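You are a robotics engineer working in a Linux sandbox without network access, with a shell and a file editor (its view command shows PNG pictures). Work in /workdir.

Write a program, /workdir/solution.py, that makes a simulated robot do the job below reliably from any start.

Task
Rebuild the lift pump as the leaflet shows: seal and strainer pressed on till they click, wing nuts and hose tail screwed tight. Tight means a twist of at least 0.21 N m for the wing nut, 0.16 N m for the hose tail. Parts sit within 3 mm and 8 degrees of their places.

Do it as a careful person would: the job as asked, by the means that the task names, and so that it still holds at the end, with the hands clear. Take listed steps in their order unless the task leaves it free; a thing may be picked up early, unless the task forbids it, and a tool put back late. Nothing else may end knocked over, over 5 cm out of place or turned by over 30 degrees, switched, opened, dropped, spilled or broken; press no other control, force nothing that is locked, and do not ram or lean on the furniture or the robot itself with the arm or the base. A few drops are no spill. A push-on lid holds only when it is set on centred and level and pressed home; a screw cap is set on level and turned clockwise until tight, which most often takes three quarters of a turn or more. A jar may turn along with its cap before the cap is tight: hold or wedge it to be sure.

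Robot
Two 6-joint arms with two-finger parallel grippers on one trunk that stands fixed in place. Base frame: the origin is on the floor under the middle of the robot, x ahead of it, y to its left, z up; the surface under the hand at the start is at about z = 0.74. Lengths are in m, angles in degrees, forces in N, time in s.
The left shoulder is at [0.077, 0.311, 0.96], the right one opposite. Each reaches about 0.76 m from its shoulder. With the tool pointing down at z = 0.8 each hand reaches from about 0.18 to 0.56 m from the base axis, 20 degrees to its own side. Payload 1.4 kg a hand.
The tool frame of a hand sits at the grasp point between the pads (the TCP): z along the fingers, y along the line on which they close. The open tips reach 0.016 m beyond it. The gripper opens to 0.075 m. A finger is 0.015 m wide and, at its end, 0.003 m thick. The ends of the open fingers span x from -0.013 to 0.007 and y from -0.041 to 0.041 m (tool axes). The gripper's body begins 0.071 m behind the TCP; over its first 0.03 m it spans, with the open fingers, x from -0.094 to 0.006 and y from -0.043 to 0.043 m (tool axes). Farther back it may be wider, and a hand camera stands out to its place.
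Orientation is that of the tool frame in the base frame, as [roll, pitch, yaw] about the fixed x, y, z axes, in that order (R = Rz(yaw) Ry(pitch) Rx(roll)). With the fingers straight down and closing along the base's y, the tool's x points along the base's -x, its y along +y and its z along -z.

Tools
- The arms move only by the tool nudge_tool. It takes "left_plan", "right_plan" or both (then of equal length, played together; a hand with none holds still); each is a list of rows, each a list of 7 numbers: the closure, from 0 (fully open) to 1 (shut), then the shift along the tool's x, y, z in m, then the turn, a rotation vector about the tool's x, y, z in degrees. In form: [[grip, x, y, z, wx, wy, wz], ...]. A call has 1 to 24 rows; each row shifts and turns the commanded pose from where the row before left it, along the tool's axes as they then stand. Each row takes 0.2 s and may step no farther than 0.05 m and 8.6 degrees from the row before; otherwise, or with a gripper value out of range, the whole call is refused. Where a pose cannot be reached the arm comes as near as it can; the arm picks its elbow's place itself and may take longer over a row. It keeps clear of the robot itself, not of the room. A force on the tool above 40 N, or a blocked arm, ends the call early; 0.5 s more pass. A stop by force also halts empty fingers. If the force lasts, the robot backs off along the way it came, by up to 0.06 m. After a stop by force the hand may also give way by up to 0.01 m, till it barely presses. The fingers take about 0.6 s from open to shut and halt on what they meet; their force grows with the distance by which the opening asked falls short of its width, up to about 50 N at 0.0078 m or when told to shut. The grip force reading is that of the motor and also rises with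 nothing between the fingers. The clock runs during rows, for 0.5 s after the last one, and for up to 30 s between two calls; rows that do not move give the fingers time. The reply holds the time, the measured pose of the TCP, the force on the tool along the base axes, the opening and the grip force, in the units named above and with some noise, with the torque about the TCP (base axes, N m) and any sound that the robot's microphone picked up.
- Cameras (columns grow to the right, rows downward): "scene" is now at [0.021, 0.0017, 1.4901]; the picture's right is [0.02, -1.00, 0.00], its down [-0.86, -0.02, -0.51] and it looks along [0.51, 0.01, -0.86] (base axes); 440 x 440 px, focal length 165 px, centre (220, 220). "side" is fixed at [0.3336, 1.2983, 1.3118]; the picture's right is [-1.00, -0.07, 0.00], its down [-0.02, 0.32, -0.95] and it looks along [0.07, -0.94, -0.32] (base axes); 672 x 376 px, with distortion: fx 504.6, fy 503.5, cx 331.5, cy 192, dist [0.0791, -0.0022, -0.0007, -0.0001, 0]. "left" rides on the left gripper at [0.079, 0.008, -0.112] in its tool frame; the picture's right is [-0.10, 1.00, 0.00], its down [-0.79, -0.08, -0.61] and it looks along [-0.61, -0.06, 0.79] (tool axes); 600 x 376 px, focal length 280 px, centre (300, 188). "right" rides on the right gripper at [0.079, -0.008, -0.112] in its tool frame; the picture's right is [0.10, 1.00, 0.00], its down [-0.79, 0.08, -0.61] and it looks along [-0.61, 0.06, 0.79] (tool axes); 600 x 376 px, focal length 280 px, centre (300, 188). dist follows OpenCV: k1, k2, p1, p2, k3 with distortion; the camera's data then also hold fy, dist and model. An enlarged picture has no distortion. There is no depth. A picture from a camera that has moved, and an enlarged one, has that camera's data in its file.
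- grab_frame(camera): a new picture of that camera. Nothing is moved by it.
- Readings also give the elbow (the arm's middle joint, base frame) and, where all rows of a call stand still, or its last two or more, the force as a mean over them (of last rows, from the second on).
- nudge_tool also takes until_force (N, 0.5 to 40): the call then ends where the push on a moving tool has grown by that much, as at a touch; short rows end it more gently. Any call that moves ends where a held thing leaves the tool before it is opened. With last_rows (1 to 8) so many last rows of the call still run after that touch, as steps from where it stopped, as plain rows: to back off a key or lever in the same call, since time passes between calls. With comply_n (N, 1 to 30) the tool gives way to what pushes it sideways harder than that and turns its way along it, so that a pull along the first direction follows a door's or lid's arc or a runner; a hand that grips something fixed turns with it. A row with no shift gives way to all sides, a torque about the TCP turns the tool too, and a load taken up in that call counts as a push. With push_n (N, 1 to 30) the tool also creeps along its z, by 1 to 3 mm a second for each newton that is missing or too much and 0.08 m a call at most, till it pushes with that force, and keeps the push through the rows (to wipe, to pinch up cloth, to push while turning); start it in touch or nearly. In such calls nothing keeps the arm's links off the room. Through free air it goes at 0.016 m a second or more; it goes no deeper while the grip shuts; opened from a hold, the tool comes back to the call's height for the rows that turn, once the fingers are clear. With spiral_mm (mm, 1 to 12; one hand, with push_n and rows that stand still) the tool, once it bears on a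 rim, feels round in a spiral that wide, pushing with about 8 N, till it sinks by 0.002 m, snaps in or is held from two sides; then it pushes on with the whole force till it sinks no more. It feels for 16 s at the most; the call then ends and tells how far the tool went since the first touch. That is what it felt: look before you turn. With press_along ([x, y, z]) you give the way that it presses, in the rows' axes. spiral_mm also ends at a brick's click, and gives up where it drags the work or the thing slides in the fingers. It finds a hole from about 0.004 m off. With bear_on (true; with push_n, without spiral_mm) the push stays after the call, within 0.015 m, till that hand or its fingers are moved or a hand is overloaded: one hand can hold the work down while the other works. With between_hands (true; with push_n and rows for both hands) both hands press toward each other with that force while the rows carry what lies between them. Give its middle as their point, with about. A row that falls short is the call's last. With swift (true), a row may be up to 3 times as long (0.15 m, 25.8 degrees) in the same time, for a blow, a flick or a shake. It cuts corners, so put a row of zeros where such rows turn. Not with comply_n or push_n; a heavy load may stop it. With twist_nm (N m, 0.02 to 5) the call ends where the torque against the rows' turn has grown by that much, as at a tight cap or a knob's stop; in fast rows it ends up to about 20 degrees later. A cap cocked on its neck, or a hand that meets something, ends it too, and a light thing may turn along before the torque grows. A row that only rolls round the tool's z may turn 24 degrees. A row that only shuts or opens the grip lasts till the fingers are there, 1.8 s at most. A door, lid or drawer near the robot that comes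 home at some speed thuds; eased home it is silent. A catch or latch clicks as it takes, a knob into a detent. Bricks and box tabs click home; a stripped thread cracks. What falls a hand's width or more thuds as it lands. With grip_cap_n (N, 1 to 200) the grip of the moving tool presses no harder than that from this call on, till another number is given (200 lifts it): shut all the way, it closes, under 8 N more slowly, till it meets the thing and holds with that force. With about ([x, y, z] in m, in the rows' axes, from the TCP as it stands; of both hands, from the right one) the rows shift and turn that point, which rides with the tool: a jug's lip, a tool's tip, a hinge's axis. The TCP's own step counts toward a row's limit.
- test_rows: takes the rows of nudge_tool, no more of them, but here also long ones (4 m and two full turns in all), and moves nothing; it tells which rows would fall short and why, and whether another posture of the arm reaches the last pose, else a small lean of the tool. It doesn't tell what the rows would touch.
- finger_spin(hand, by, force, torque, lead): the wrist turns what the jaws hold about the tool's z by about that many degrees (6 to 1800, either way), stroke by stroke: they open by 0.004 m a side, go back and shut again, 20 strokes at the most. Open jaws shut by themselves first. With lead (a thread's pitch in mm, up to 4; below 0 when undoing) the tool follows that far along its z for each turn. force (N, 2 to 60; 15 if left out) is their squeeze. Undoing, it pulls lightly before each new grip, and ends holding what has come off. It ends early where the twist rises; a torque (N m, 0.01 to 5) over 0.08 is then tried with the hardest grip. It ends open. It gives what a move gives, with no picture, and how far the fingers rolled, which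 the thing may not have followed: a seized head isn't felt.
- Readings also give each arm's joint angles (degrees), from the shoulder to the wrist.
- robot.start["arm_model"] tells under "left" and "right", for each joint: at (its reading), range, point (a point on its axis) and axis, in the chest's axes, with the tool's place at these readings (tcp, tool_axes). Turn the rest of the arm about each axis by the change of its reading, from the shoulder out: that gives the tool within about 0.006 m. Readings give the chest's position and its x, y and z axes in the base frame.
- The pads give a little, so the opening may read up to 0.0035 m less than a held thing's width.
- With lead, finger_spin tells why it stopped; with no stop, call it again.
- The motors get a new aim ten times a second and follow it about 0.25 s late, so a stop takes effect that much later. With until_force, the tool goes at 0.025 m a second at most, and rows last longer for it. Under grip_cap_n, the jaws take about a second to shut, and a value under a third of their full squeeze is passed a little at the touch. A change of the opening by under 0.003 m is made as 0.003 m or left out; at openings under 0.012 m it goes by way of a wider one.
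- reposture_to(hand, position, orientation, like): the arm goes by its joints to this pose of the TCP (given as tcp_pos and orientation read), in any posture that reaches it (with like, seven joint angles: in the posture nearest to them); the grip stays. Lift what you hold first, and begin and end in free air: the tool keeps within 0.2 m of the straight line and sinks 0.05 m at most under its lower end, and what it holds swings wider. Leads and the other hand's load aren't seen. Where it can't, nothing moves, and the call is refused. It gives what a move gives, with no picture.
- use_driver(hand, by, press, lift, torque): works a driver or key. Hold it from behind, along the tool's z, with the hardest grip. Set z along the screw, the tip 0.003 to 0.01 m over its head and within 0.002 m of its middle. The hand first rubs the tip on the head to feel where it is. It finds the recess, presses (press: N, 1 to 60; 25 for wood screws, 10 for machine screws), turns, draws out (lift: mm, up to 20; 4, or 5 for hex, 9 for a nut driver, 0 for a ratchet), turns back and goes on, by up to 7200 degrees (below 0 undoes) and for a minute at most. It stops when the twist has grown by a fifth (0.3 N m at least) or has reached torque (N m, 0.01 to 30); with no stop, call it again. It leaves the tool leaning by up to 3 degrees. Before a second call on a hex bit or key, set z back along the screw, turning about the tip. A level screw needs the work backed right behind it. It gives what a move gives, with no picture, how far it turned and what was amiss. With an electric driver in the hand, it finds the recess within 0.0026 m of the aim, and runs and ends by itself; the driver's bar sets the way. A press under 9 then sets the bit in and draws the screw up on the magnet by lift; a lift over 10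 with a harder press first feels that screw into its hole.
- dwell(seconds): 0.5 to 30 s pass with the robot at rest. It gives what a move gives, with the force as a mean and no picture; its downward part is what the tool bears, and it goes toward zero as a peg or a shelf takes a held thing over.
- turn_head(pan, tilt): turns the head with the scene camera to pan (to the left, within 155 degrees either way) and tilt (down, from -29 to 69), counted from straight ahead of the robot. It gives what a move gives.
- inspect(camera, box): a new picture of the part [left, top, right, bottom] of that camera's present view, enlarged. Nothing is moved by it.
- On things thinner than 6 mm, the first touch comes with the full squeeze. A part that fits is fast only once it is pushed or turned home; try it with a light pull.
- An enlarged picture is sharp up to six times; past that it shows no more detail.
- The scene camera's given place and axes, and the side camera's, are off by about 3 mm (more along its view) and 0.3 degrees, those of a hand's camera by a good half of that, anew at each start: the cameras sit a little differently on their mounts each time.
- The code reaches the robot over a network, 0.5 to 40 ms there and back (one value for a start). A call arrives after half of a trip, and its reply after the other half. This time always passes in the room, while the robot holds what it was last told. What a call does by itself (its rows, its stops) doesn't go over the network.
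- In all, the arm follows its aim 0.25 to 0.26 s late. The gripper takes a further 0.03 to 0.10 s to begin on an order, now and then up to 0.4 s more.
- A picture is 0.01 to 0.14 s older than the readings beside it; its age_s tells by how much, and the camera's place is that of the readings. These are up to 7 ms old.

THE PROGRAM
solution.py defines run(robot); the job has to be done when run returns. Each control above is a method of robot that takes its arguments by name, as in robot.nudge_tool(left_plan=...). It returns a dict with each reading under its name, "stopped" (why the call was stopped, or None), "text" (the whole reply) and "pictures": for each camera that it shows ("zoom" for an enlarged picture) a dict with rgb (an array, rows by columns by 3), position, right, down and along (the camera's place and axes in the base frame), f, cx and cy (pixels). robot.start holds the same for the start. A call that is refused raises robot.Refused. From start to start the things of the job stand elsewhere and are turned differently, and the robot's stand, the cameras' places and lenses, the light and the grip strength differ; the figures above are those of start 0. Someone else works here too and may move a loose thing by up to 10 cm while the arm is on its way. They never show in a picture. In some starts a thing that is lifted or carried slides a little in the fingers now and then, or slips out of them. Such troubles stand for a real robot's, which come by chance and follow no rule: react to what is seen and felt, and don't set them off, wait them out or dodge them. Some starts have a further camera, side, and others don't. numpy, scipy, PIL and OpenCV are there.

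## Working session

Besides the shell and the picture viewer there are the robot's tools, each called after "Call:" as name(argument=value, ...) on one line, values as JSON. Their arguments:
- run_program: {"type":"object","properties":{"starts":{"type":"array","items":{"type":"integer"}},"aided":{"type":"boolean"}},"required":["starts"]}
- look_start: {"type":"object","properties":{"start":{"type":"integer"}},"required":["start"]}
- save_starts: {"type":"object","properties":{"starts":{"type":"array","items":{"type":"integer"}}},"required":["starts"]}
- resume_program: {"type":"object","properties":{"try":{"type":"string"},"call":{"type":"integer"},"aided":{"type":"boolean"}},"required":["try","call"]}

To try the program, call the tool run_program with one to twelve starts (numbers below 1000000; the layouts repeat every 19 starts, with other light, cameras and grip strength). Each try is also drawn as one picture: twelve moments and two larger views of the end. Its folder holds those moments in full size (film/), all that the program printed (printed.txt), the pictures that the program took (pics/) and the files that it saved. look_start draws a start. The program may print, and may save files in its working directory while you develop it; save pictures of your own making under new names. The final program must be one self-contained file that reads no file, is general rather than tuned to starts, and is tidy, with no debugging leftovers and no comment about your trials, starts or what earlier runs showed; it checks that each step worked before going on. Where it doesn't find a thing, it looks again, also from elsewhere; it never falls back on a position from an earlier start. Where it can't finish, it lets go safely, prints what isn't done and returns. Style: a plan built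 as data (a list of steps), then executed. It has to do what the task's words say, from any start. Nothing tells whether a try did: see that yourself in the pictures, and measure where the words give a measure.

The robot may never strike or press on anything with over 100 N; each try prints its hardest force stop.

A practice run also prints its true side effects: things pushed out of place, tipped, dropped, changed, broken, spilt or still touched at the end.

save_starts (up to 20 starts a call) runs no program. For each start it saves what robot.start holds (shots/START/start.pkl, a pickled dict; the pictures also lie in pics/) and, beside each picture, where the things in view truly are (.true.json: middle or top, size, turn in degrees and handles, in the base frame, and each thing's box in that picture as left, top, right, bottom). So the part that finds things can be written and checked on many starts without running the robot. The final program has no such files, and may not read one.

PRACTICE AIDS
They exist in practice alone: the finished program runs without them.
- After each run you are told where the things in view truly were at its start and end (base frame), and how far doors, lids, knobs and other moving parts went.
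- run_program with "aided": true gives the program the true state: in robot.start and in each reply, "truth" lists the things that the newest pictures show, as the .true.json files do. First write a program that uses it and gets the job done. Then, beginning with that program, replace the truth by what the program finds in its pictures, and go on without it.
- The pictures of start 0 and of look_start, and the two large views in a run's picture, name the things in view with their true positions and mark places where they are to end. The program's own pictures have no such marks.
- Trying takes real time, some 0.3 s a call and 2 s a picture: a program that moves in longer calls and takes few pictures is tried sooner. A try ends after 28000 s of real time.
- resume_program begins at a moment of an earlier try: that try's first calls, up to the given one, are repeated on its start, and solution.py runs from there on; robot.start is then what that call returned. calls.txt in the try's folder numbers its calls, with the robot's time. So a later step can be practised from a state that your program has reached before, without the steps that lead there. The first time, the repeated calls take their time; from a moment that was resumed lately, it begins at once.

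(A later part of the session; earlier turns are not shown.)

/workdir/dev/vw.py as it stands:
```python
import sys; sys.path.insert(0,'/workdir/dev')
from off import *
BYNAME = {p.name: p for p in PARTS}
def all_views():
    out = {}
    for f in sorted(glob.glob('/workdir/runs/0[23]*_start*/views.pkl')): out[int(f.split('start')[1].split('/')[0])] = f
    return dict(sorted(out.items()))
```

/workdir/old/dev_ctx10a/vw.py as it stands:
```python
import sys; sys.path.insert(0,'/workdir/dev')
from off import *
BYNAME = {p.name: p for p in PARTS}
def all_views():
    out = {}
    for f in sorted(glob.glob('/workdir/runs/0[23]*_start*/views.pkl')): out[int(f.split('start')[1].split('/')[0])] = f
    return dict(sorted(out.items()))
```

```bash
cd /workdir; cat dev/models.py dev/kin.py
```

```text
# ---------------------------------------------------------------- the kit and the hand

TABLE_TOP, BOARD_TOP = 740.0, 754.0
STUDS = (-90, 30, 150)
STUD_CIRCLE, STUD_TOP = 44.0, 85.7
OUTLET = (0.0, 62.0)

BOARD = Shape(
    box((-125, 125), (-290, 290), (TABLE_TOP - BOARD_TOP, 0)),
    *[tube(0, 2.3, -1, 5.4, (-75, y)) for y in (-110, -172, -234)],
    tube(7.2, 11.3, -1, 8.7, (-75, 245)), tube(0, 9.3, -1, 3.5, (50, 255)), tube(0, 19.8, -1, 3.5, (50, -150)))

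PUMP = Shape(
    box((-46.2, 46.2), (-54.7, 54.7), (0, 6.8)),
    *[box(xs, (-64.4, 64.4), (0, 6.3)) for xs in ((-54.4, -46.3), (46.3, 54.4))],
    *[box((-54.4, 54.4), ys, (0, 6.3)) for ys in ((-64.4, -56.4), (56.4, 64.4))],
    Lathe([(0, 6), (36, 6), (36, 48.2), (33.9, 50.3), (0, 50.3)]),
    Lathe([(0, 49), (28.9, 49), (28.9, 66), (22, 66), (22, 56.4), (0, 56.4)]),
    Lathe([(0, 55), (3.95, 55), (3.95, 79), (0, 79)], rings=()),
    tube(0, 13, 50.4, 73.8, OUTLET), tube(8.25, 9.9, 73, 84.1, OUTLET), box((-7.9, 7.9), (25, 52), (50.4, 64)),
    *[solid for a in STUDS for solid in (
        tube(0, 7.9, 50.4, 66, polar(STUD_CIRCLE, a)), box((25, STUD_CIRCLE), (-6.9, 6.9), (50.4, 66), a),
        Lathe([(0, 65), (2.9, 65), (2.9, STUD_TOP - 0.9), (2, STUD_TOP), (0, STUD_TOP)], polar(STUD_CIRCLE, a), (3,)))])

KIT = Shape(*PUMP.solids, *BOARD.solids)
POSTS = Shape(tube(0, 9, -1, 7, (-75, 115)), tube(0, 14, -1, 7, (-75, 180)),
              box((3, 67), (155, 161), (-1, 8)), box((3, 67), (189, 195), (-1, 8)))
STAND = Shape(box((-120, 164), (-455, 455), (800, 860)))
LEAFLET = Shape(Convex([(x, y, z) for x, z in ((0, 0), (193, 0), (96.5, 265)) for y in (-210, 210)]))


def ears(width, height):
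    return [solid for a in STUDS for solid in (tube(3.6, 8, 0, height, polar(STUD_CIRCLE, a)),
                                               box((26, 39), (-width / 2, width / 2), (0, height), a))]


def vanes():
    solids = []
    for turn in range(0, 360, 60):
        line = [polar(r, a + turn) for r, a in ((7, 38), (13.5, 43.8), (19.7, 56.4))]
        for p, q in zip(line, line[1:]):
            side = np.cross(unit(q - p), EZ) * 0.76
            solids.append(Convex([end + s * side + z * EZ for end in (p, q) for s in (-1, 1) for z in (1, 9.3)]))
    return solids


PAD_SPOTS = [(-3.5, 10), (-2, 7), (1, 7), (-4.5, 5.5), (-1, 5), (1, 5), (0, 3.5), (0, 2.5), (3, 5), (3, 3), (-3, 3.5)]


class Part:
    """A kind of loose part, upright on its origin.

    colour: its tint, how far that varies, and the range of its lightness.
    period: the turn about z after which it is the same (15 stands for round).
    pinches: the ways to hold it, as (a frame between the pads with y across them, width, the way from there to a contact).
    rests: the ways in which it can lie, as (tilt about x, roll about z, the lean from which it falls back).
    """

    def __init__(self, name, solids, colour, period, pinches, rests):
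        self.name, self.shape, self.period, self.pinches, self.rests = name, Shape(*solids), period, pinches, rests
        self.tint, self.tint_spread, self.shades = np.array(colour)
        self.points = np.vstack([solid.edges(1e4 * EX, 2.0)[0] for solid in solids])
        self.middle = np.array([0, 0, self.points[:, 2].max() / 2])
        self.radius = norm(self.points - self.middle).max()
        self.spins = np.array([spin(a) for a in range(0, 360, period)])
        self.ups = np.array([self.spins[:, :3, :3] @ (rot(EX * tilt) @ rot(EZ * roll))[2] for tilt, roll, _ in rests])
        tilts = range(-30, 61, 10) if len(rests) == 1 else range(-170, 181, 10)
        self.grasps = [Grasp(self, at @ tool_pose((0, 0, 0), 0, tilt), width, contact, *spot)
                       for at, width, contact in pinches for tilt in tilts for spot in PAD_SPOTS]

    def standing(self, R):
        """Its pose when turned by R, with its lowest point at z = 0 and its middle over the origin."""
        x, y, _ = R @ self.middle
        return pose((-x, -y, -(self.points @ R[2]).min()), R)

    def leans(self, up):
        """The angles between these directions of its own and the upward one of each of its rests."""
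        return np.degrees(np.arccos(np.clip(np.einsum('...i,rsi->...rs', up, self.ups).max(-1), -1, 1)))

    def settled(self, T):
        """Where it ends when let go at T, in touch with level ground."""
        ups = self.ups.reshape(-1, 3) @ T[:3, :3].T
        R = rot_onto(ups[ups[:, 2].argmax()], EZ) @ T[:3, :3]
        return shifted(self.standing(R), [*apply(T, self.middle)[:2], apply(T, self.points)[:, 2].min()])

    def upset(self, up):
        """What it costs to let it go with these directions of its own upward: least if it ends safely upright."""
        tilts, _, safe = np.array(self.rests).T
        return (tilts / 5 + 4 * (self.leans(up) / safe) ** 2).min(-1)

    def pinched(self, T, opening):
        """The pose nearest to T, in the tool's frame, in which one of its pinches fills the opening; or None."""
        frames = [T @ turn @ at for at, width, _ in self.pinches if -4 < opening - width < 1 for turn in self.spins]
        if frames:
            frame = max(frames, key=lambda frame: abs(frame[1, 1]))
            turn = rotvec(rot_onto(frame[:3, 1] * np.sign(frame[1, 1]), EY))
            return shifted(turned(T, frame[:3, 3], turn), -frame[1, 3] * EY)


class Grasp:
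    """The tool's pose in a part's frame when the pinch lies on the pads at x, so deep behind their tips.

    margin: how far both contacts are from the pads' edges.
    """

    def __init__(self, part, pinch, width, contact, x, depth):
        self.part, self.width = part, width
        self.T, self.spot = pinch @ pose((-x, 0, depth - 16)), np.array([x, 0, 16 - depth])
        dx, _, dz = contact @ pinch[:3, :3]
        self.margin = min(depth - abs(dz), 6.5 - x - abs(dx), 0.75 * (x + 7 + 0.8 * depth - abs(dx - 0.8 * dz)))

    def fits(self):
        balls = hand_balls(self.width + 2)
        return (self.part.shape.distance(apply(self.T, balls[:, :3])) - balls[:, 3]).min() > 0.5


def across(width, height, yaws=(0,), at=(0, 0), contact=0 * EX):
    return [(pose((at[0], at[1], height)) @ spin(yaw), width, contact) for yaw in yaws]


WING = [(5.2, 2.7), (12.6, 6.4), (14.4, 12.6), (13.4, 18.9), (8.7, 19), (4.8, 8)]
BARBS = [(7, 13), (7, 18.5), (8, 18.5), (7, 24.2), (8, 24.2), (7, 29.8), (8, 29.8), (7, 35.5)]
BLACK, GREY = ((-0.14, 0.3), (0.055, 0.06), (-4, -0.7)), ((-0.14, 0.3), (0.055, 0.06), (-1.3, 4))
RED, GREEN = ((0.63, 0.06), (0.12, 0.08), (-4, 4)), ((-0.76, -0.22), (0.14, 0.1), (-4, 4))
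YELLOW, BRASS = ((0.02, -0.75), (0.07, 0.25), (-4, 4)), ((0.15, -0.7), (0.1, 0.22), (-4, 4))

SEAL = Part('seal', [Lathe([(4.25, 0), (10, 0), (10, 2.65), (10, 4.74), (10, 7.5), (5, 7.5), (4.25, 6.75)])],
            BLACK, 15, across(20, 5.5), [(0, 0, 40), (90, 0, 8)])
IMPELLER = Part('impeller', [tube(4.22, 20, 0, 2.25), tube(4.22, 8, 1, 15), box((-4, 4), (-4.9, -2.87), (1, 14.999)), *vanes()],
                GREY, 360, across(16, 13.5, range(0, 360, 15)), [(0, 0, 30)])
GASKET = Part('gasket', [tube(22, 29, 0, 3.5), *ears(10, 3.5)],
              RED, 120, across(16, 3, (-110, -90, -70, 70, 90, 110), (0, -STUD_CIRCLE)), [(0, 0, 15)])
COVER = Part('cover', [Lathe([(9.9, 0), (29, 0), (29, 6.5), (26.8, 6.5), (26.8, 9.6), (13.9, 9.6), (13.9, 23.5), (9.9, 23.5)]),
                       *ears(12, 6.5)],
             GREY, 120, across(27.8, 18, range(0, 120, 15)), [(0, 0, 15)])
NUT = Part('wing nut', [tube(3.3, 7, 0, 8.5), *[Convex([(s * x, y, z) for x, z in WING for y in (-2.2, 2.2)]) for s in (-1, 1)]],
           GREY, 180, across(14, 6) + across(28.8, 12.6, [90]) + across(28.8, 12.6, [73, 107], contact=12 * EX),
           [(0, 0, 20), (90, 0, 10), (90, -17, 10), (90, 17, 10), (117, 0, 10), (180, 0, 8)])
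STRAINER = Part('strainer', [Lathe([(0, 12.5), (14.4, 12.5), (14.4, 1), (15.2, 0), (17, 0), (17, 19.5), (14.5, 22), (0, 22)])],
                YELLOW, 15, across(34, 11), [(0, 0, 30), (90, 0, 12), (180, 0, 30)])
POPPET = Part('poppet', [Lathe([(0, 0), (6, 0), (7, 1), (7, 14.7), (4, 17.8), (4, 37), (3, 38), (0, 38)])],
              GREEN, 15, across(8, 31), [(0, 0, 6), (90, 0, 25)])
TAIL = Part('hose tail', [Lathe([(4.7, 10), (10.5, 10), (10.5, 0), (14.7, 0), (14.7, 8), (14.7, 13), *BARBS, (4.7, 35.5)],
                                rings=(0, 2, 3, 4, 5, 13, 14))],
            BRASS, 15, across(29.4, 8) + across(16, 27), [(0, 0, 25), (107, 0, 20), (180, 0, 10)])
PARTS = (COVER, GASKET, IMPELLER, STRAINER, TAIL, POPPET, SEAL, NUT)
LOOKALIKES = {STRAINER: TAIL, TAIL: STRAINER}

FINGER = [(16, -8, 2.7), (-13, -32, 7.4), (-48, -94, 22), (-62, -94, 26)]


def hand_shape(opening):
    """What the hand hides from its own camera."""
    solids = [box((-94, 8), (-70, 70), (-110, -60), drawn=False)]
    for side in (-1, 1):
        cuts = [[(x, side * (opening / 2 + y), z) for x in (back, 6.5) for y in (-0.3, thick + 0.5)] for z, back, thick in FINGER]
        solids += [Convex(a + b, drawn=False) for a, b in zip(cuts, cuts[1:])]
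    return Shape(*solids)


def open_fingers():
    """The edges that the hand's camera sees of the wide open fingers."""
    outer = [(6.4, 39.7, 13.7), (6.4, 44.5, -12.8), (6.4, 59.3, -48)]
    inner = [(6.4, 37, 13.7), (-6.5, 37, 13.7), (-40.5, 38.4, -27)]
    return Shape(*[Wire(np.array(outer[::-1] + inner) * (1, side, 1)) for side in (-1, 1)])


HAND_CORNERS = np.array([(5.5, 0, 16), (-8, 0, 16), (-32, 0, -13), (-94, 0, -48), (98, 0, -114), (92, 0, -108)])


@functools.lru_cache(None)
def hand_balls(opening):
    """Balls (x, y, z, radius) in the tool frame that stand for the hand when clearances are reckoned."""
    zs, backs, thicks = np.array(FINGER[::-1]).T
    balls = [(86, y, -120, 12) for y in (-8, 8)] + [(x, 0, -116, 10) for x in (10, 35, 60)]
    balls += [(x, y, -82, 20) for x in (-80, -45, -10) for y in (-45, -15, 15, 45)]
    balls += [(-50, 0, -120, 36), (-44, 0, -185, 70)]
    for z in (16, 14.5, 12, 8, 4, 0, -5, -11, -18, -26, -35, -45, -58):
        back, thick, step = np.interp(z, zs, backs), np.interp(z, zs, thicks), 3 + (16 - z) / 7
        for x in np.linspace(back, 6.5 - (z == 16), int((6.5 - back) / step) + 2):
            balls += [(x, side * (opening / 2 + y), z, (step - 3) / 3) for side in (-1, 1) for y in (0, thick)]
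    return np.array(balls)


# ---------------------------------------------------------------- arm kinematics

JOINTS = [0, 1, 3, 4, 5, 6]


def camera_pose(shot):
    axes = np.stack([shot['right'], shot['down'], shot['along']], 1)
    return pose(np.array(shot['position']) * 1000, Rotation.from_matrix(axes).as_matrix())


def read_pose(reply, hand):
    R = Rotation.from_euler('xyz', reply[hand + '_orientation'], degrees=True).as_matrix()
    return pose(np.array(reply[hand + '_tcp_pos']) * 1000, R)


def tool_pose(p, yaw, tilt):
    """Fingers down, leaning by tilt toward the bearing yaw, the camera behind them."""
    return pose(p, rot(EZ * yaw) @ rot(-EY * tilt) @ np.diag([-1.0, 1.0, -1.0]))


class Chain:
    """Kinematics of an arm: a turret, three joints in its plane (as complex numbers), wrist yaw and roll."""

    def __init__(self, start, hand):
        model = start['arm_model'][hand]
        home = np.array(model['at'])[JOINTS]
        points, axes = np.array(model['point'])[JOINTS] * 1000, np.array(model['axis'])[JOINTS]
        self.low, self.high = np.array(model['range'])[JOINTS].T
        self.base = pose(np.array(start['chest position']) * 1000, np.array(start['chest axes']).T) @ pose(points[0])
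        wrist = points[5] + axes[5] * ((points[4] - points[5]) @ axes[5])
        x, _, z = apply(spin(-home[0] * axes[0, 2]), np.array([*points[1:4], wrist]) - points[0]).T
        self.shoulder = x[0] + 1j * z[0]
        self.bones = np.diff(x + 1j * z) * np.exp(1j * np.radians(np.cumsum(home[1:4])))
        self.wrist = np.array(model['tool_axes']) @ (wrist - np.array(model['tcp']) * 1000)

    def knuckles(self, q):
        bones = self.bones * np.exp(-1j * np.radians(np.cumsum(q[1:4])))
        return self.shoulder + np.r_[0, np.cumsum(bones)]

    def forward(self, q):
        wrist = self.knuckles(q)[3]
        R = rot(EY * sum(q[1:4])) @ rot(EX * (q[4] - 90)) @ rot(EZ * q[5])
        return self.base @ spin(q[0]) @ pose((wrist.real, 0, wrist.imag), R) @ pose(-self.wrist)

    def inverse(self, T):
        """Joint angles for one pose or an array of poses; NaN where out of reach."""
        T = inv(self.base) @ T @ pose(self.wrist)
        turret = np.arctan2(T[..., 1, 3], T[..., 0, 3])
        c, s = np.cos(turret)[..., None], np.sin(turret)[..., None]
        X, Y, Z = c * T[..., 0, :] + s * T[..., 1, :], c * T[..., 1, :] - s * T[..., 0, :], T[..., 2, :]
        pitch = np.arctan2(X[..., 2], Z[..., 2]) % (2 * np.pi)
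        span = X[..., 3] + 1j * Z[..., 3] - self.shoulder - self.bones[2] * np.exp(-1j * pitch)
        a, b = self.bones[:2]
        with np.errstate(invalid='ignore'):
            upper = np.angle(span) + np.arccos((abs(span) ** 2 + abs(a) ** 2 - abs(b) ** 2) / (2 * abs(span) * abs(a)))
            fore = np.angle(span - abs(a) * np.exp(1j * upper))
            first, second = np.angle(a) - upper, np.angle(b) - fore
            return np.degrees(np.stack([turret, first, second - first, pitch - second,
                                        np.arccos(Y[..., 2]), np.arctan2(Y[..., 0], Y[..., 1])], -1))

    def leeway(self, q):
        """Degrees to the nearest joint limit, the stretched elbow included."""
        stretched = np.degrees(np.angle(self.bones[1] / self.bones[0]))
        room = np.minimum(q - self.low, self.high - q).min(-1)
        return np.nan_to_num(np.minimum(room, (q[..., 2] - stretched - 15) / 2), nan=-99)

    def load(self, q):
        """Rough torques of gravity about the joints, in N m."""
        T = inv(self.base @ spin(q[0])) @ self.forward(q)
        r = self.knuckles(q).real
        hand = apply(T, (-35, 0, -100))
        masses, reach = np.array([1.5, 1.0, 0.85, 0.75]), np.r_[(r[:-1] + r[1:]) / 2, hand[0]]
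        torque = 0.75 * np.cross(hand - (r[3], 0, hand[2]), -EZ)
        return 0.00981 * np.r_[0, [masses[i:] @ (reach[i:] - r[i]) for i in range(3)],
                               torque @ rot(EY * sum(q[1:4]))[:, 0], torque @ T[:3, 2]]
```

```bash
cd /workdir; cat dev/arm.py; cat dev/harness.py dev/full.py dev/dog.py
```

```text
# ---------------------------------------------------------------- one arm, calibrated by its own camera

FULL_OPENING, HARD = 75.0, 200.0
FRICTION = np.array([0.15, 0.33, 0.25, 0.2, 0.22, 0.22])
STIFFNESS = np.array([70, 70, 70, 14, 10, 10.0])
ELBOW_KNEES = np.array([66, 56, 46])
# What parts the true pose from the reading: joint offsets, sag under weight, backlash, the stand, the
# camera's mount, a rest that holds only near the present posture, and a drift as the elbow stretches.
ERROR_MEAN = np.r_[[0] * 6, 0, 0.02, 0, 0.3, 0.6, 0, -0.15, -0.04, -0.01, -0.03, -0.06, -0.06, [0] * 27]
ERROR_SPREAD = np.r_[1, 1, 1, 3.5, 2, 2, 0, 0.06, 0.1, 0.3, 0.6, 0.8, [0.04] * 6, 14, 7, 5, 0.7, 1, 0.7,
                     [1.6] * 3, [0.2] * 3, [0.45] * 3, [0.08] * 3, [0.25, 0.15, 0.06] * 3]
MOUNT, REST = slice(24, 30), slice(30, 36)


class Trouble(Exception):
    """A step that went otherwise than planned."""


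class Stopped(Trouble):
    """A move that ended early."""


class Arm:
    """Poses given to it and told by it are the true ones of the fingers, in the bench's frame."""

    def __init__(self, robot, hand):
        self.robot, self.hand = robot, hand
        self.chain = Chain(robot.start, hand)
        self.view = robot.start['pictures'][hand]
        self.lens = inv(read_pose(robot.start, hand)) @ camera_pose(self.view)
        self.error, self.cov = ERROR_MEAN.copy(), np.diag(ERROR_SPREAD ** 2)
        self.q = self.aim = self.chain.inverse(read_pose(robot.start, hand))
        self.way, self.trim = np.zeros(6), np.zeros(6)
        self.closure, self.cap, self.adrift = 0.0, HARD, False
        self.wood, self.held, self.heard = None, None, ''
        self.note(robot.start)

    def tool(self, q=None, error=None):
        q, error = self.q if q is None else q, self.error if error is None else error
        offset, sag, slack, stand, _, rest = error[:36].reshape(6, 6)
        T = self.chain.forward(q + offset + sag * self.chain.load(q + offset) + slack * self.way)
        T = moved(self.chain.base, stand) @ inv(self.chain.base) @ T @ moved(np.eye(4), rest)
        return shifted(T, np.maximum(ELBOW_KNEES - q[2], 0) @ error[36:].reshape(3, 3))

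    def mount(self, error=None):
        return moved(np.eye(4), (self.error if error is None else error)[MOUNT]) @ self.lens

    def camera(self, error=None):
        return self.tool(None, error) @ self.mount(error)

    def rough_joints(self, T, rounds=1):
        """Joint readings for one tool pose or an array of them, but for sag and backlash."""
        offset, _, _, stand, _, rest = self.error[:36].reshape(6, 6)
        level = self.chain.base @ inv(moved(self.chain.base, stand))
        T, drift = T @ inv(moved(np.eye(4), rest)), np.zeros(np.shape(T))
        for _ in range(rounds + 1):
            q = self.chain.inverse(level @ (T - drift)) - offset
            drift[..., :3, 3] = np.maximum(ELBOW_KNEES - q[..., 2:3], 0) @ self.error[36:].reshape(3, 3)
            if not drift.any():
                break
        return q

    def joints(self, T, way=None):
        offset, sag, slack = self.error[:18].reshape(3, 6)
        q = self.rough_joints(T, 6)
        if np.isnan(q).any():
            raise Trouble('a pose is out of reach')
        return q - sag * self.chain.load(q + offset) - slack * (self.way if way is None else way)

    def note(self, reply):
        """Take in the readings of a reply."""
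        q = self.chain.inverse(read_pose(reply, self.hand))
        if np.isnan(q).any():
            q = np.array(reply[self.hand + '_joint angles'])[JOINTS]
        decay = np.ones(len(self.error))
        decay[REST] = np.exp(-norm(q - self.q) / 25)
        self.error = self.error * decay
        self.cov = self.cov * np.outer(decay, decay) + np.diag((1 - decay ** 2) * ERROR_SPREAD ** 2)
        self.q, self.opening = q, reply[self.hand + '_opening'] * 1000
        self.twist = reply[self.hand + '_wrist_torque'][2]
        self.heard += str(reply.get('heard') or '')
        return reply

    def rows(self, path, pace):
        """Rows that lead the motors' aim through path: joint angles, or a number for a new opening."""
        rows, limit = [], np.array([49.5, 8.55]) * pace
        for goal in path:
            if np.isscalar(goal):
                self.closure, goal = float(np.clip(1 - goal / FULL_OPENING, 0, 1)), self.aim
            for count in range(1, 200):
                poses = [self.chain.forward(q) for q in np.linspace(self.aim, goal, count + 1)]
                steps = np.array([gap(np.eye(4), inv(a) @ b) for a, b in zip(poses, poses[1:])]).round(5)
                if (norm(steps.reshape(-1, 2, 3)) < limit).all() and np.abs(goal - self.aim).max() < 14 * pace * count:
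                    break
            rows += [[self.closure, *(step[:3] / 1000).tolist(), *step[3:].tolist()] for step in steps]
            self.way, self.aim = np.clip(self.way + (goal - self.aim) / FRICTION, -1, 1), goal
        return rows

    def run(self, path, pace=1.0, squeeze=None, **options):
        """Aim the motors along path at a pace of up to 3; squeeze sets the grip's limit in N."""
        rows = self.rows(path, pace)
        if pace > 1:
            options['swift'] = True
        if squeeze not in (None, self.cap):
            options['grip_cap_n'] = self.cap = squeeze
        for first in range(0, len(rows), 24):
            reply = self.note(self.robot.nudge_tool(**{self.hand + '_plan': rows[first:first + 24]}, **options))
            if reply['stopped'] or 'short' in reply['text']:
                miss = norm(gap(self.tool(), self.tool(self.aim)).reshape(2, 3)).max()
                self.aim, self.adrift = self.q, True
                if reply['stopped'] or miss > 6:
                    raise Stopped(reply['stopped'] or 'the arm fell short')
                return

    def regain(self):
        """In free air: make the motors' aim known again after a call that ended early."""
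        if self.adrift:
            T, self.adrift = self.chain.forward(self.aim), False
            self.note(self.robot.reposture_to(
                hand=self.hand, position=(T[:3, 3] / 1000).tolist(),
                orientation=Rotation.from_matrix(T[:3, :3]).as_euler('xyz', degrees=True).tolist()))

    def ahead(self, path):
        """The aims that bring the joints through path, ahead of it by what friction takes."""
        way, q, aims = self.way, self.q, []
        for goal in path:
            if not np.isscalar(goal):
                way, q = np.clip(way + (goal - q) / FRICTION, -1, 1), goal
                goal = goal + FRICTION * way
            aims.append(goal)
        return aims

    def follow(self, path, pace=1.0):
        """Bring the joints through path and come to rest gently."""
        last = path[-1] - [self.q, *path][-2]
        size = np.abs(last).max()
        brakes = [path[-1] - last * short / size for short in (1.3, 0.4) if size > 1.5 * short]
        self.run(self.ahead([*path[:-1], *brakes, path[-1]]), pace)

    def glide(self, T, step=25.0):
        """Go to T in a straight line."""
        start = self.tool()
        d = gap(start, T)
        count = int(max(norm(d[:3]) / step, norm(d[3:]) / 8)) + 1
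        self.follow([self.joints(moved(start, d * i / count)) for i in range(1, count + 1)])

    def settle(self, T, within=0.7, tries=5):
        """Come down on T, each joint from one side, again and again till the tool is within so many mm."""
        drop = self.joints(T) - self.joints(shifted(T, 8 * EZ))
        way = np.where(np.abs(drop) > 0.1, np.sign(drop), 1)
        run_up = way * np.maximum(np.abs(drop), (0.6, 0.9, 0.9, 0.9, 0.9, 0.9))
        self.trim = np.clip(self.trim, -0.3, 0.4)
        for failures in range(tries):
            goal = self.joints(T, way)
            aim = goal + (FRICTION + self.trim) * way
            self.run([aim - run_up * share - 2 * FRICTION * way * (share == 1) for share in (1, 1, 0.6, 0.3, 0)])
            miss = norm(gap(self.tool(), T)[:3] * (1, 1, 0.5))
            self.trim = np.clip(self.trim + (0.4 if miss < 1.5 else 0.7) * (goal - self.q) * way, -1.2, 1.2)
            if miss < within + 0.1 * failures:
                break

    def lead(self, force):
        """How far the aim must lead the joints for the tool to exert a force."""
        here = self.chain.forward(self.q)
        J = np.array([gap(here, self.chain.forward(self.q + d))[:3] / 0.01 for d in 0.01 * np.eye(6)])
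        return np.degrees(J @ np.degrees(force) / 1000 / STIFFNESS)

    def wringing(self):
        """The clockwise torque about the vertical that the hand surely exerts: by its last joint's lag and by the reading."""
        lag = np.radians((self.aim - self.q)[5] - 1) * STIFFNESS[5]
        return min(lag / -self.tool()[2, 2], self.twist + 0.08)

    def lower(self, depth):
        """Move the motors' aim straight down, gently."""
        T = self.tool()
        lag, count = self.aim - self.joints(T), int(abs(depth) / 3) + 2
        self.run([lag + self.joints(shifted(T, -depth * EZ * i / count)) for i in range(1, count + 1)])

    def relax(self):
        """Stop pushing and twisting."""
        self.run([self.q], 0.5)

    def grip(self, opening, squeeze=HARD):
        self.run([opening], squeeze=squeeze)

    def let_go(self, opening):
        self.relax()
        self.grip(opening)
        self.regain()

    def look(self, point=None, radius=0.0):
        """A picture by the hand's camera, enlarged to a ball round point if one is given."""
        here = Picture(self.view, self.camera())
        half = 0 if point is None else np.clip(radius * here.f / max(here.local(point)[2], 60), 31, 188)
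        if point is None or half == 188:
            shot = self.robot.grab_frame(camera=self.hand)['pictures'][self.hand]
        else:
            half = half * here.size / here.size[1]
            middle = np.clip(here.project(point), half, here.size - half)
            box = np.round(np.r_[middle - half, middle + half]).astype(int).tolist()
            shot = self.robot.inspect(camera=self.hand, box=box)['pictures']['zoom']
        q = self.chain.inverse(camera_pose(shot) @ inv(self.lens))
        self.q = self.q if np.isnan(q).any() else q
        return Picture(shot, self.camera(), self.wood)

    def learn(self, pictures, shape, T, place, others=(), least=0.4):
        """Correct the arm's errors by pictures of a shape known to be at T; place(error) is the camera's pose."""
        at = place(self.error)
        pictures = [picture.but(at=at) for picture in pictures]

        def seeming(error):
            return gap(T, at @ inv(place(error)) @ T)

        H = np.array([seeming(self.error + d) / 0.01 for d in 0.01 * np.eye(len(self.error))]).T
        widest = min(pictures, key=lambda picture: picture.f)
        surprise = np.zeros(len(self.error))
        surprise[REST] = 5, 5, 5, 0.5, 0.5, 0.5
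        for cov, needed in ((self.cov, least), (self.cov + np.diag(surprise ** 2), least + 0.1)):
            S = H @ cov @ H.T + spread(0.02, 0.005)
            doubt = np.sqrt(np.trace(S[:3, :3])) * widest.f / norm(T[:3, 3] - at[:3, 3])
            guess = T
            if doubt > 3:
                rolls = (0,) if doubt < 20 else (-6, -4, -2, 0, 2, 4, 6)
                guesses = [moved(T, np.r_[0, 0, 0, at[:3, 2] * a]) for a in rolls]
                found = search(widest.shrunk(3), shape, guesses, min(doubt, 27), others)
                guess = fit([widest], shape, found[0][1], T, S, others, (8, 5, 3)).T if found else T
            result = fit(pictures, shape, guess, T, S, others, (8, 5, 3, 3))
            d, weight = gap(T, result.T), np.linalg.inv(S)
            if result.share > needed and d @ weight @ d < 50:
                gain = cov @ H.T @ weight
                for _ in range(3):
                    self.error = self.error + gain @ (d - seeming(self.error))
                self.cov = cov - gain @ (S - np.linalg.inv(result.info + weight)) @ gain.T
                return True
        return False


# ======================= development harness (not part of the final program)
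import pickle, io, time as _time, sys as _sys, traceback as _tb, base64, zlib
np.set_printoptions(precision=2, suppress=True, linewidth=200)
_LOG = open('log.txt', 'w'); _T0 = _time.time(); _N = [0]; _NOW = [0.0]; _CALLS = [0]; _LAST = {}; _DEPTH = [0]
def log(*a):
    print('[%4d %6.1f %4.0f]' % (_CALLS[0], _NOW[0], _time.time() - _T0), ' ' * _DEPTH[0], *a, file=_LOG); _LOG.flush()
def tl(T): return 'p %s yaw %.0f tilt %.0f side %.0f' % (T[:3, 3].round(1), bearing(np.cross(T[:3, 1], EZ)), tool_tilt(T), np.degrees(np.arcsin(T[2, 1])))
def th(t): return '%s mid %s tilt %.0f yaw %.0f' % (t.part.name, t.middle.round(1), angle_between(t.T[:3, 2], EZ), bearing(t.T[:3, 0]))
def overlay(name, p, items, others=(), extra=None):
    im = np.clip(p.smooth, 0, 255).astype(np.uint8)[:, :, ::-1].copy()
    for k, (shape, T) in enumerate(items):
        P, n = p.outline(shape, T, others, spacing=6)
        for u in p.project(apply(T, P)):
            cv2.circle(im, tuple(np.round(u * 16).astype(int)), 9, [(255, 0, 255), (0, 255, 0), (255, 255, 0), (0, 0, 255)][k % 4], -1, cv2.LINE_AA, 4)
    _N[0] += 1; fn = 'o%03d_%s' % (_N[0], name.replace(' ', '')); cv2.imwrite(fn + '.jpg', im)
    shot = dict(f=p.shot['f'], cx=p.shot['cx'], cy=p.shot['cy'], jpg=cv2.imencode('.jpg', np.clip(p.shot['rgb'], 0, 255).astype(np.uint8)[:, :, ::-1], [1, 96, cv2.IMWRITE_JPEG_SAMPLING_FACTOR, cv2.IMWRITE_JPEG_SAMPLING_FACTOR_444])[1])
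    open(fn + '.pkl', 'wb').write(dumps(dict(shot=shot, at=p.at, wood=p.wood, T=[T for _, T in items], extra=extra)))
    return fn
_pi = Picture.__init__
def _pinit(self, shot, at, wood=None):
    _pi(self, shot, at, wood); self.shot = shot
Picture.__init__ = _pinit
class Spy:
    def __init__(self, robot): self._r = robot; self.start = robot.start; self.Refused = robot.Refused; self.truth = robot.start.get('truth')
    def __getattr__(self, name):
        f = getattr(self._r, name)
        def call(**k):
            r = f(**k); _CALLS[0] += 1; _NOW[0] = r.get('time_s', _NOW[0]); self.last = r
            if r.get('truth'): self.truth = r['truth']
            odd = [l for l in r['text'].split('\n') if not l.startswith(('stops so far', 'time_s', 'left_', 'right_', 'chest', 'head', 'left joints', 'right joints'))]
            if name not in ('grab_frame', 'inspect') and odd or r['stopped'] or r.get('heard'):
                log('   <%s %s> %s' % (name, {a: b for a, b in k.items() if 'plan' not in a and a not in ('position', 'orientation')}, ' | '.join(odd)[:300]))
            return r
        return call
def true_of(robot, part):
    return [((np.array(t['centre']) * 1000).round(0).tolist(), t['yaw'], t['tilt']) for t in robot.truth or [] if NAMES.get(t['name']) is part]
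def _keep(name):
    f = globals()[name]
    def g(*a, **k):
        _LAST[name] = r = f(*a, **k); _LAST.setdefault('all' + name, []).append(r); del _LAST['all' + name][:-4]; return r
    globals()[name] = g
for _n in ('fit', 'identify', 'trace', 'overview'): _keep(_n)
def _wrap(cls, name, before=None, after=None):
    f = getattr(cls, name)
    def g(self, *a, **k):
        ctx = before(self, *a, **k) if before else None
        _DEPTH[0] += 1
        try: r = f(self, *a, **k)
        except Exception as e:
            _DEPTH[0] -= 1
            if not getattr(e, 'logged', 0): e.logged = 1; log('!!', name, type(e).__name__, e, '' if isinstance(e, Trouble) else _tb.format_exc())
            raise
        _DEPTH[0] -= 1
        if after: after(self, r, ctx, *a, **k)
        return r
    setattr(cls, name, g)
_wrap(Arm, 'look', None, lambda s, r, c, *a, **k: _LAST.update(pic=r))
_wrap(Arm, 'learn', lambda s, *a, **k: s.tool(), lambda s, r, c, pics, shape, T, place, others=(), **k: log('learn', s.hand, r, '%.2f n%d' % (_LAST['fit'].share, _LAST['fit'].count), gap(c, s.tool()), 'q3 %.0f' % s.q[2], overlay('learn', pics[-1].but(at=place(s.error)), [(shape, T)], others) if not r or norm(gap(c, s.tool())[:3]) > 2.5 else ''))
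_wrap(Arm, 'settle', lambda s, *a, **k: _CALLS[0], lambda s, r, c, T, *a, **k: log('settle', gap(T, s.tool()), 'tries', _CALLS[0] - c))
_wrap(Arm, 'grip', None, lambda s, r, c, o, *a, **k: log('grip', s.hand, '%.1f -> %.1f' % (o, s.opening)) if o < 13 else None)
_wrap(Crew, 'travel', lambda s, arm, T: log('travel', arm.hand, tl(T)))
def _surveyed(s, r, c):
    log('SURVEY board', s.bench.board[:3, 3], '%.1f' % bearing(s.bench.board[:3, 0]), 'leaflet', s.bench.leaflet[:2, 3].round(), '%.0f' % bearing(s.bench.leaflet[:3, 0]), overlay('survey', _LAST['overview'], [(t.part.shape, t.T) for t in s.bench.loose]))
    for t in s.bench.loose: log('    ', th(t))
    log('    runners-up', [(t.part.name, t.middle.round()) for t in s.runners_up])
_wrap(Crew, 'survey', None, _surveyed)
def _sighted(s, r, c, arm, thing, reach, anyhow=False):
    log('sight', r, th(thing), 'moved', gap(c, thing.T), [('%.2f/%.2f/%.2f' % (x.share, x.overlap, x.score)) for x in _LAST['allidentify'][-1 - anyhow:]], true_of(s.robot, thing.part) if anyhow else '',
        overlay('sight' + thing.part.name, _LAST['pic'], [(thing.part.shape, thing.T)], s.occluders(arm), dict(bench=s.bench, part=thing.part, T=c, tool=arm.tool(), opening=arm.opening) if anyhow or not r else None))
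_wrap(Crew, 'sight', lambda s, arm, thing, *a, **k: thing.T, _sighted)
def _held(s, r, c, arm, *a, **k):
    h = arm.held
    log('held', r, h.part.name, '%.2f' % _LAST['trace'].share, gap(c, h.T), 'open %.1f' % arm.opening, 'world', th(Thing(h.part, arm.tool() @ h.T)), true_of(s.robot, h.part) if a else '', overlay('held' + h.part.name, _LAST['pic'].but(at=arm.mount()), [(h.part.shape, h.T)], [(hand_shape(arm.opening), np.eye(4))], dict(before=c, opening=arm.opening, grasp=h.grasp)))
_wrap(Crew, 'sight_held', lambda s, arm, *a, **k: arm.held.T, _held)
_wrap(Crew, 'locate', lambda s, part: log('LOCATE', part.name))
_choose = next_move
def next_move(*a, **k):
    t = _time.time(); m = _choose(*a, **k)
    log('choose', m and (m.arm.hand, tl(m.start), 'w %.0f/%.0f' % (m.grasp.width, m.opening), m.grasp.spot, 'direct' if m.direct else 'detour', 'rough' * (m.grasp not in m.grasp.part.grasps), 'c%.0f %.1fs' % (m.cost, _time.time() - t))); return m
_wrap(Job, 'take', lambda s, thing, move: log('TAKE', th(thing)))
_wrap(Job, 'set_down', lambda s, arm: log('SET DOWN'), lambda s, r, c, arm: log('set down', th(s.bench.loose[0])))
_wrap(Job, 'put_on', lambda s, arm, step: log('PUT ON'))
_wrap(Job, 'feel_in', lambda s, *a: _CALLS[0], lambda s, r, c, arm, T: log('feel_in', r, gap(T, arm.tool())[:3], 'calls', _CALLS[0] - c, 'F', s.robot.last[arm.hand + '_wrist_force']))
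_wrap(Job, 'start_thread', None, lambda s, r, c, arm, step, T: log('started', tl(T), '->', tl(arm.tool()), 'z %.1f' % ((arm.tool() @ arm.held.T)[2, 3] - BOARD_TOP)))
_wrap(Job, 'find_on_seat', None, lambda s, r, c, arm, step: log('on seat', step.part.name, bool(r), '%.2f' % _LAST['trace'].share, gap(s.seat(step), _LAST['trace'].T), tl(arm.tool())[-26:], [t for t in true_of(s.robot, step.part) if norm(np.array(t[0]) - s.seat(step)[:3, 3]) < 30], overlay('seat', _LAST['pic'], [(step.part.shape, _LAST['trace'].T)], s.occluders(arm) + [(PUMP, s.bench.board)])))
_wrap(Job, 'press', lambda s, step, thing, most: (log('PRESS', most), _LAST.update(press=1)), lambda s, r, c, *a: (log('pressed', r.heard), _LAST.update(press=0)))
_wrap(Job, 'bear_down', lambda s, *a: _LAST.update(press=1), lambda s, r, c, *a: _LAST.update(press=0))
_wrap(Arm, 'run', None, lambda s, r, c, *a, **k: log('   try', (s.aim - s.q).round(2), 'trim', s.trim.round(2)) if _LAST.get('settling') else None)
_wrap(Arm, 'settle', lambda s, *a, **k: _LAST.update(settling=1), lambda s, *a, **k: _LAST.update(settling=0))
_wrap(Job, 'screw', lambda s, step, thing: log('SCREW'))
_wrap(Job, 'tighten', lambda s, *a: _LAST.update(tight=1), lambda s, r, c, *a: (_LAST.update(tight=0), log('tighten', r)))
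_wrap(Arm, 'run', None, lambda s, r, c, *a, **k: log('   lag %.2f twist %.2f open %.1f wring %.2f' % ((s.aim - s.q)[5], s.twist, s.opening, s.wringing())) if _LAST.get('tight') else None)
_wrap(Arm, 'run', None, lambda s, r, c, path, pace=1, *a, **k: log('   F', s.robot.last[s.hand + '_wrist_force'], s.tool()[:3, 3]) if _LAST.get('press') and pace == 0.4 else None)
_wrap(Job, 'recover', lambda s: (_LAST.update(tight=0, press=0, settling=0), log('RECOVER')))
_AG = [None, 0]
def _step(s, step):
    _AG[:] = step, (_AG[1] + 1 if _AG[0] is step else 0); again = _AG[1]
    log('STEP', 10 - len(s.todo), step.part.name, 'again', again); checkpoint(s, '%d_%d' % (10 - len(s.todo), again))
_wrap(Job, 'carry_out', _step)
class _P(pickle.Pickler):
    def persistent_id(self, o):
        if isinstance(o, Spy): return ('robot',)
        if isinstance(o, Part): return ('part', PARTS.index(o))
        if isinstance(o, Step): return ('step', [x is o for x in PLAN].index(True))
        if isinstance(o, type) and globals().get(o.__name__) is o and o.__module__ == Job.__module__: return ('class', o.__name__)
        if isinstance(o, np.ndarray) and o.ndim == 3 and o.size > 3e5: return ('zeros', o.shape)
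def dumps(o):
    b = io.BytesIO(); _P(b).dump(o); return b.getvalue()
def checkpoint(job, name):
    open('ck_%s.pkl' % name, 'wb').write(dumps(dict(calls=_CALLS[0], job=job)))
def dev_run(robot, main, seconds):
    dog = watchdog(seconds); robot = Spy(robot)
    try:
        if BLOB:
            st = loads(zlib.decompress(base64.b64decode(BLOB)), robot); _CALLS[0] = st['calls']; job = st['job']
            job.get_ready = lambda again: None
        else: job = Job(robot)
        main(job)
    except Exception: log(_tb.format_exc()); print(_tb.format_exc()[-600:])
    log('END'); dog.cancel()
TRIES = 5
def run(robot): dev_run(robot, Job.work, 5200)


import os as _os, threading as _th, faulthandler as _fh, sys as _sys
def watchdog(seconds):
    def bite():
        print('WATCHDOG'); _sys.stdout.flush()
        _fh.dump_traceback(open('watchdog.txt', 'w')); _os._exit(3)
    t = _th.Timer(seconds, bite); t.daemon = True; t.start()
    return t
```

```bash
cd /workdir; cat t44.py sum44.py; cat a.txt b.txt | python3 sum44.py | head -60; cat dev/x21.py | head -60
```

```text
import sys; sys.path.insert(0,'/workdir/dev')
from vw import *
ST = {**pickle.load(open('statesa.pkl','rb')), **pickle.load(open('statesb.pkl','rb'))}
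class R: pass
def tl(T): return 'yaw %4.0f tilt %3.0f side %3.0f' % (bearing(np.cross(T[:3, 1], EZ)), tool_tilt(T), np.degrees(np.arcsin(T[2, 1])))
def setup(i):
    r = R(); r.start = pickle.load(open(f'shots/{i}/start.pkl', 'rb')); job = Job(r); S = ST[i]
    b = job.bench = Bench(S['board']); b.table, b.open_ground, b.leaflet = S['table'], S['open_ground'], S['leaflet']; b.loose = [Thing(PARTS[k], T) for k, T in S['loose']]
    return job
def rest(part, T, bench):
    k = part.leans(T[2, :3]).argmin(); tilt = part.rests[k][0]
    ups = part.spins[:, :3, :3] @ rot(EX * tilt)[2]; u = ups[(ups @ T[2, :3]).argmax()]
    w = T[:3, :3] @ u; Rn = rot(unit(np.cross(w, EZ) + 1e-9 * EX) * angle_between(w, EZ)) @ T[:3, :3]
    m = apply(T, part.middle); return shifted(part.standing(Rn), [m[0], m[1], bench.ground(m)[0]])
if __name__ == '__main__':
  for i in [int(a) for a in sys.argv[1].split(',')]:
    job = setup(i); b = job.bench; print('==', i, b.board[:2, 3].round())
    for step in PLAN:
        part = step.part; things = [t for t in b.loose if t.part is part]
        if not things: print('   no', part.name); continue
        thing = things[0]; line = '  %-9s' % part.name
        try:
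          for n in range(5):
            t0 = time.time(); goal, tilts = job.seat(step, step.release), (5, 38) if step.twist else (-30, 75)
            m = next_move(b, job.arms, goal, bool(step.twist), thing)
            if not m: raise Trouble('no move')
            arm = m.arm
            line += ' [t%.0f] %s %s w%.0f+%.0f (%.1f,%.1f) c%.0f %.1fs' % (angle_between(thing.T[:3, 2], EZ), arm.hand[0], tl(m.start), m.grasp.width, m.opening - m.grasp.width, m.grasp.spot[0], 16 - m.grasp.spot[2], m.cost, time.time() - t0)
            arm.held = Thing(part, inv(m.grasp.T), m.grasp); b.loose.remove(thing)
            t0 = time.time()
            T = job.fitting_pose(arm, step) if m.direct else None
            if T is not None: line += ' => %s %.1fs' % (tl(T), time.time() - t0); break
            T = set_down_pose(b, arm, lambda t: choose(b, job.arms, goal, bool(step.twist), t, tries=200)); P = T @ arm.held.T
            line += ' %s-> down tilt %.0f lean %.0f %.1fs\n           ' % ('NOFIT' if m.direct else '', tool_tilt(T), angle_between(P[:3, 2], EZ), time.time() - t0)
            thing = Thing(part, part.settled(P)); b.loose.insert(0, thing)
        except Trouble as e: line += ' TROUBLE %s' % e; b.loose = [t for t in b.loose if t is not thing]
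        for a in job.arms: a.held = None
        b.built.append(Thing(part, job.seat(step)))
        print(line)
import sys,re
txt=sys.stdin.read()
for blk in txt.split('== ')[1:]:
    L=blk.split('\n'); print('==',L[0], end=' ')
    steps=re.split(r'\n  (?=\w)', '\n'+'\n'.join(L[1:]))[1:]
    print([s.count('->') for s in steps], 'first costs', [re.findall(r' c(\d+)', s)[:1] for s in steps][4:7], 'max time', max(map(float, re.findall(r'([\d.]+)s', blk))))
    for s in steps:
        if 'TROUBLE' in s or 'NOFIT' in s or s.count('->')>2 or (len(sys.argv) > 1 and '->' in s and sys.argv[1] in s): print('  '+s.rstrip())
== 0 [502.  21.] [0, 1, 0, 0, 0, 2, 3, 0, 0, 0] first costs [['12'], ['39'], ['47']] max time 2.5
  wing nut  [t119] r yaw  -40 tilt  41 side   0 w29+16 (3.0,3.0) c47 0.7s -> down tilt 40 lean 120 2.1s
            [t117] r yaw   13 tilt   3 side   0 w29+16 (3.0,3.0) c34 0.2s -> down tilt 30 lean 90 2.5s
            [t90] l yaw  -77 tilt  50 side   0 w29+16 (1.0,7.0) c21 0.3s -> down tilt -30 lean 10 1.3s
            [t0] l yaw  -13 tilt  20 side   0 w14+16 (1.0,5.0) c2 0.3s => yaw   58 tilt  20 side   0 0.1s
== 1 [497.  66.] [0, 0, 0, 0, 1, 1, 1, 0, 0, 0] first costs [['24'], ['21'], ['26']] max time 1.6
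== 2 [495. -27.] [0, 0, 0, 0, 1, 1, 1, 0, 0, 0] first costs [['25'], ['22'], ['34']] max time 2.9
== 3 [494. -29.] [0, 0, 0, 0, 1, 1, 1, 0, 0, 0] first costs [['25'], ['23'], ['46']] max time 1.6
== 4 [447.  16.] [0, 0, 0, 0, 1, 1, 1, 0, 0, 2] first costs [['22'], ['32'], ['35']] max time 3.1
== 5 [392.  16.] [0, 0, 0, 0, 2, 1, 2, 0, 0, 0] first costs [['34'], ['23'], ['34']] max time 7.1
== 6 [397.  21.] [0, 0, 0, 0, 2, 1, 0, 0, 0, 0] first costs [['35'], ['33'], ['1']] max time 5.8
== 7 [348.  18.] [0, 0, 0, 0, 2, 2, 1, 0, 0, 0] first costs [['33'], ['37'], ['31']] max time 4.6
== 8 [402.  15.] [0, 0, 0, 0, 2, 1, 1, 0, 0, 0] first costs [['34'], ['25'], ['22']] max time 3.3
== 9 [491.  22.] [0, 0, 0, 0, 1, 2, 1, 0, 0, 0] first costs [['23'], ['40'], ['30']] max time 2.7
== 10 [440. -31.] [0, 0, 0, 0, 1, 1, 1, 0, 0, 0] first costs [['39'], ['24'], ['24']] max time 2.6
== 11 [445.  20.] [0, 0, 0, 0, 1, 1, 1, 0, 0, 0] first costs [['31'], ['23'], ['24']] max time 1.8
== 12 [496.  72.] [0, 0, 0, 0, 1, 1, 1, 0, 1, 0] first costs [['26'], ['37'], ['29']] max time 3.6
== 13 [398.  28.] [0, 0, 0, 0, 2, 1, 1, 0, 0, 0] first costs [['39'], ['34'], ['31']] max time 4.4
== 14 [491. -33.] [0, 0, 0, 0, 1, 1, 1, 0, 0, 0] first costs [['42'], ['24'], ['22']] max time 3.3
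== 15 [543.  20.] [0, 0, 0, 0, 1, 1, 1, 1, 0, 0] first costs [['33'], ['22'], ['21']] max time 2.8
== 16 [343.  20.] [0, 0, 0, 0, 2, 1, 1, 0, 0] first costs [['36'], ['24'], ['41']] max time 5.5
== 17 [395.  14.] [0, 0, 0, 0, 1, 1, 1, 0, 0, 1] first costs [['21'], ['27'], ['43']] max time 7.0
== 18 [394. -32.] [0, 0, 0, 0, 1, 1, 1, 0, 0, 0] first costs [['32'], ['35'], ['27']] max time 2.3
def main(job):
    b = job.bench
    job.todo = job.todo[4:]
    b.loose.sort(key=lambda t: norm(t.middle - (292, -219, 747)))
    thing = job.locate(NUT); move = job.reach_for(thing); job.take(thing, move)
    arm = move.arm; held = arm.held
    # lay it down again on the board, top toward +y
    best = None
    for tilt in range(-35, 60, 5):
        for yaw in (-75, 105):
            T = tool_pose((0, 0, 0), yaw, tilt) @ held.T
            if abs(T[2, 2]) < 0.08:
                T = pose((400, -190, BOARD_TOP)) @ NUT.standing(T[:3, :3]) @ inv(held.T)
                c = b.effort(arm, T)
                if best is None or c < best[0]: best = c, T
    T = best[1]
    job.travel(arm, shifted(T, 25 * EZ)); arm.glide(T, step=6); arm.lower(2); arm.relax()
    b.loose.insert(0, Thing(NUT, NUT.settled(T @ held.T))); job.rise(arm, 50)
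    thing = None
    for tilt, x, depth, squeeze in [(-30, 0, 3.5, HARD), (-30, 0, 3.5, HARD), (-30, 0, 2, HARD), (-30, 0, 0.5, HARD), (-30, 3, 1.5, HARD), (-30, -4, 5, HARD), (-30, -7, 5, HARD), (-30, 0, 3.5, 10), (-30, 0, 2, 10), (-30, 0, 0.5, 10),
                                    (10, 0, 5, HARD), (10, 0, 3, HARD), (10, 0, 1.5, HARD), (10, 0, 0, HARD), (10, 4, 5, HARD), (10, 6, 5, HARD), (10, -5, 4, HARD), (10, -8, 4, HARD),
                                    (50, 2, 5, HARD), (50, 0, 3, HARD), (50, -1, 1.5, HARD), (50, 5, 8, HARD), (-20, 0, 4, HARD), (-20, 0, 2, HARD)]:
      try:
        thing = thing or job.locate(NUT)
        def poses():
            P = apply(thing.T, (0, 0, 12.6)); y0 = bearing(thing.T[:3, 0])
            return [(a, tool_pose(P, y0 + s, tilt) @ pose((-x, 0, depth - 16))) for a in job.arms for s in (90, -90)]
        costs = [b.effort(a, T) for a, T in poses()]
        k = int(np.argmin(costs))
        if not np.isfinite(costs[k]): log('TRIAL', tilt, x, depth, 'infeasible'); continue
        arm, T = poses()[k]
        arm.grip(45)
        job.travel(arm, shifted(T, 45 * EZ))
        job.sight_kit(arm, wide=True)
        job.sight(arm, thing, 8)
        T = min((p[1] for p in poses()), key=lambda U: turn_between(U, T))
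        arm.glide(shifted(T, 22 * EZ)); arm.glide(T, step=8)
        job.sight(arm, thing, 4)
        spot = apply(inv(arm.tool()) @ thing.T, (0, 0, 12.6)); tips = apply(inv(arm.tool()) @ thing.T, [(14.4, 0, 12.6), (-14.4, 0, 12.6)])
        arm.grip(0, squeeze); w = arm.opening
        arm.held = Thing(NUT, inv(arm.tool()) @ thing.T, Grasp(NUT, np.eye(4), 29, x, depth))
        after = None
        if w > 3 and job.sight_held(arm, 2): after = apply(arm.held.T, (0, 0, 12.6))
        arm.grip(0, HARD); w2 = arm.opening
        log('TRIAL', arm.hand, tilt, x, depth, squeeze, 'nut tilt %.0f' % angle_between(thing.T[:3, 2], EZ), 'seen x %.1f y %.1f d %.1f' % (spot[0], spot[1], 16 - spot[2]), 'open %.1f %.1f' % (w, w2), after is not None and 'held x %.1f d %.1f' % (after[0], 16 - after[2]))
        job.rise(arm, 45)
        if w2 < 26: thing = None
      except Trouble as e:
        log('TRIAL', tilt, x, depth, 'trouble', e); job.recover(); thing = None
def run(robot): dev_run(robot, main, 1500)
```

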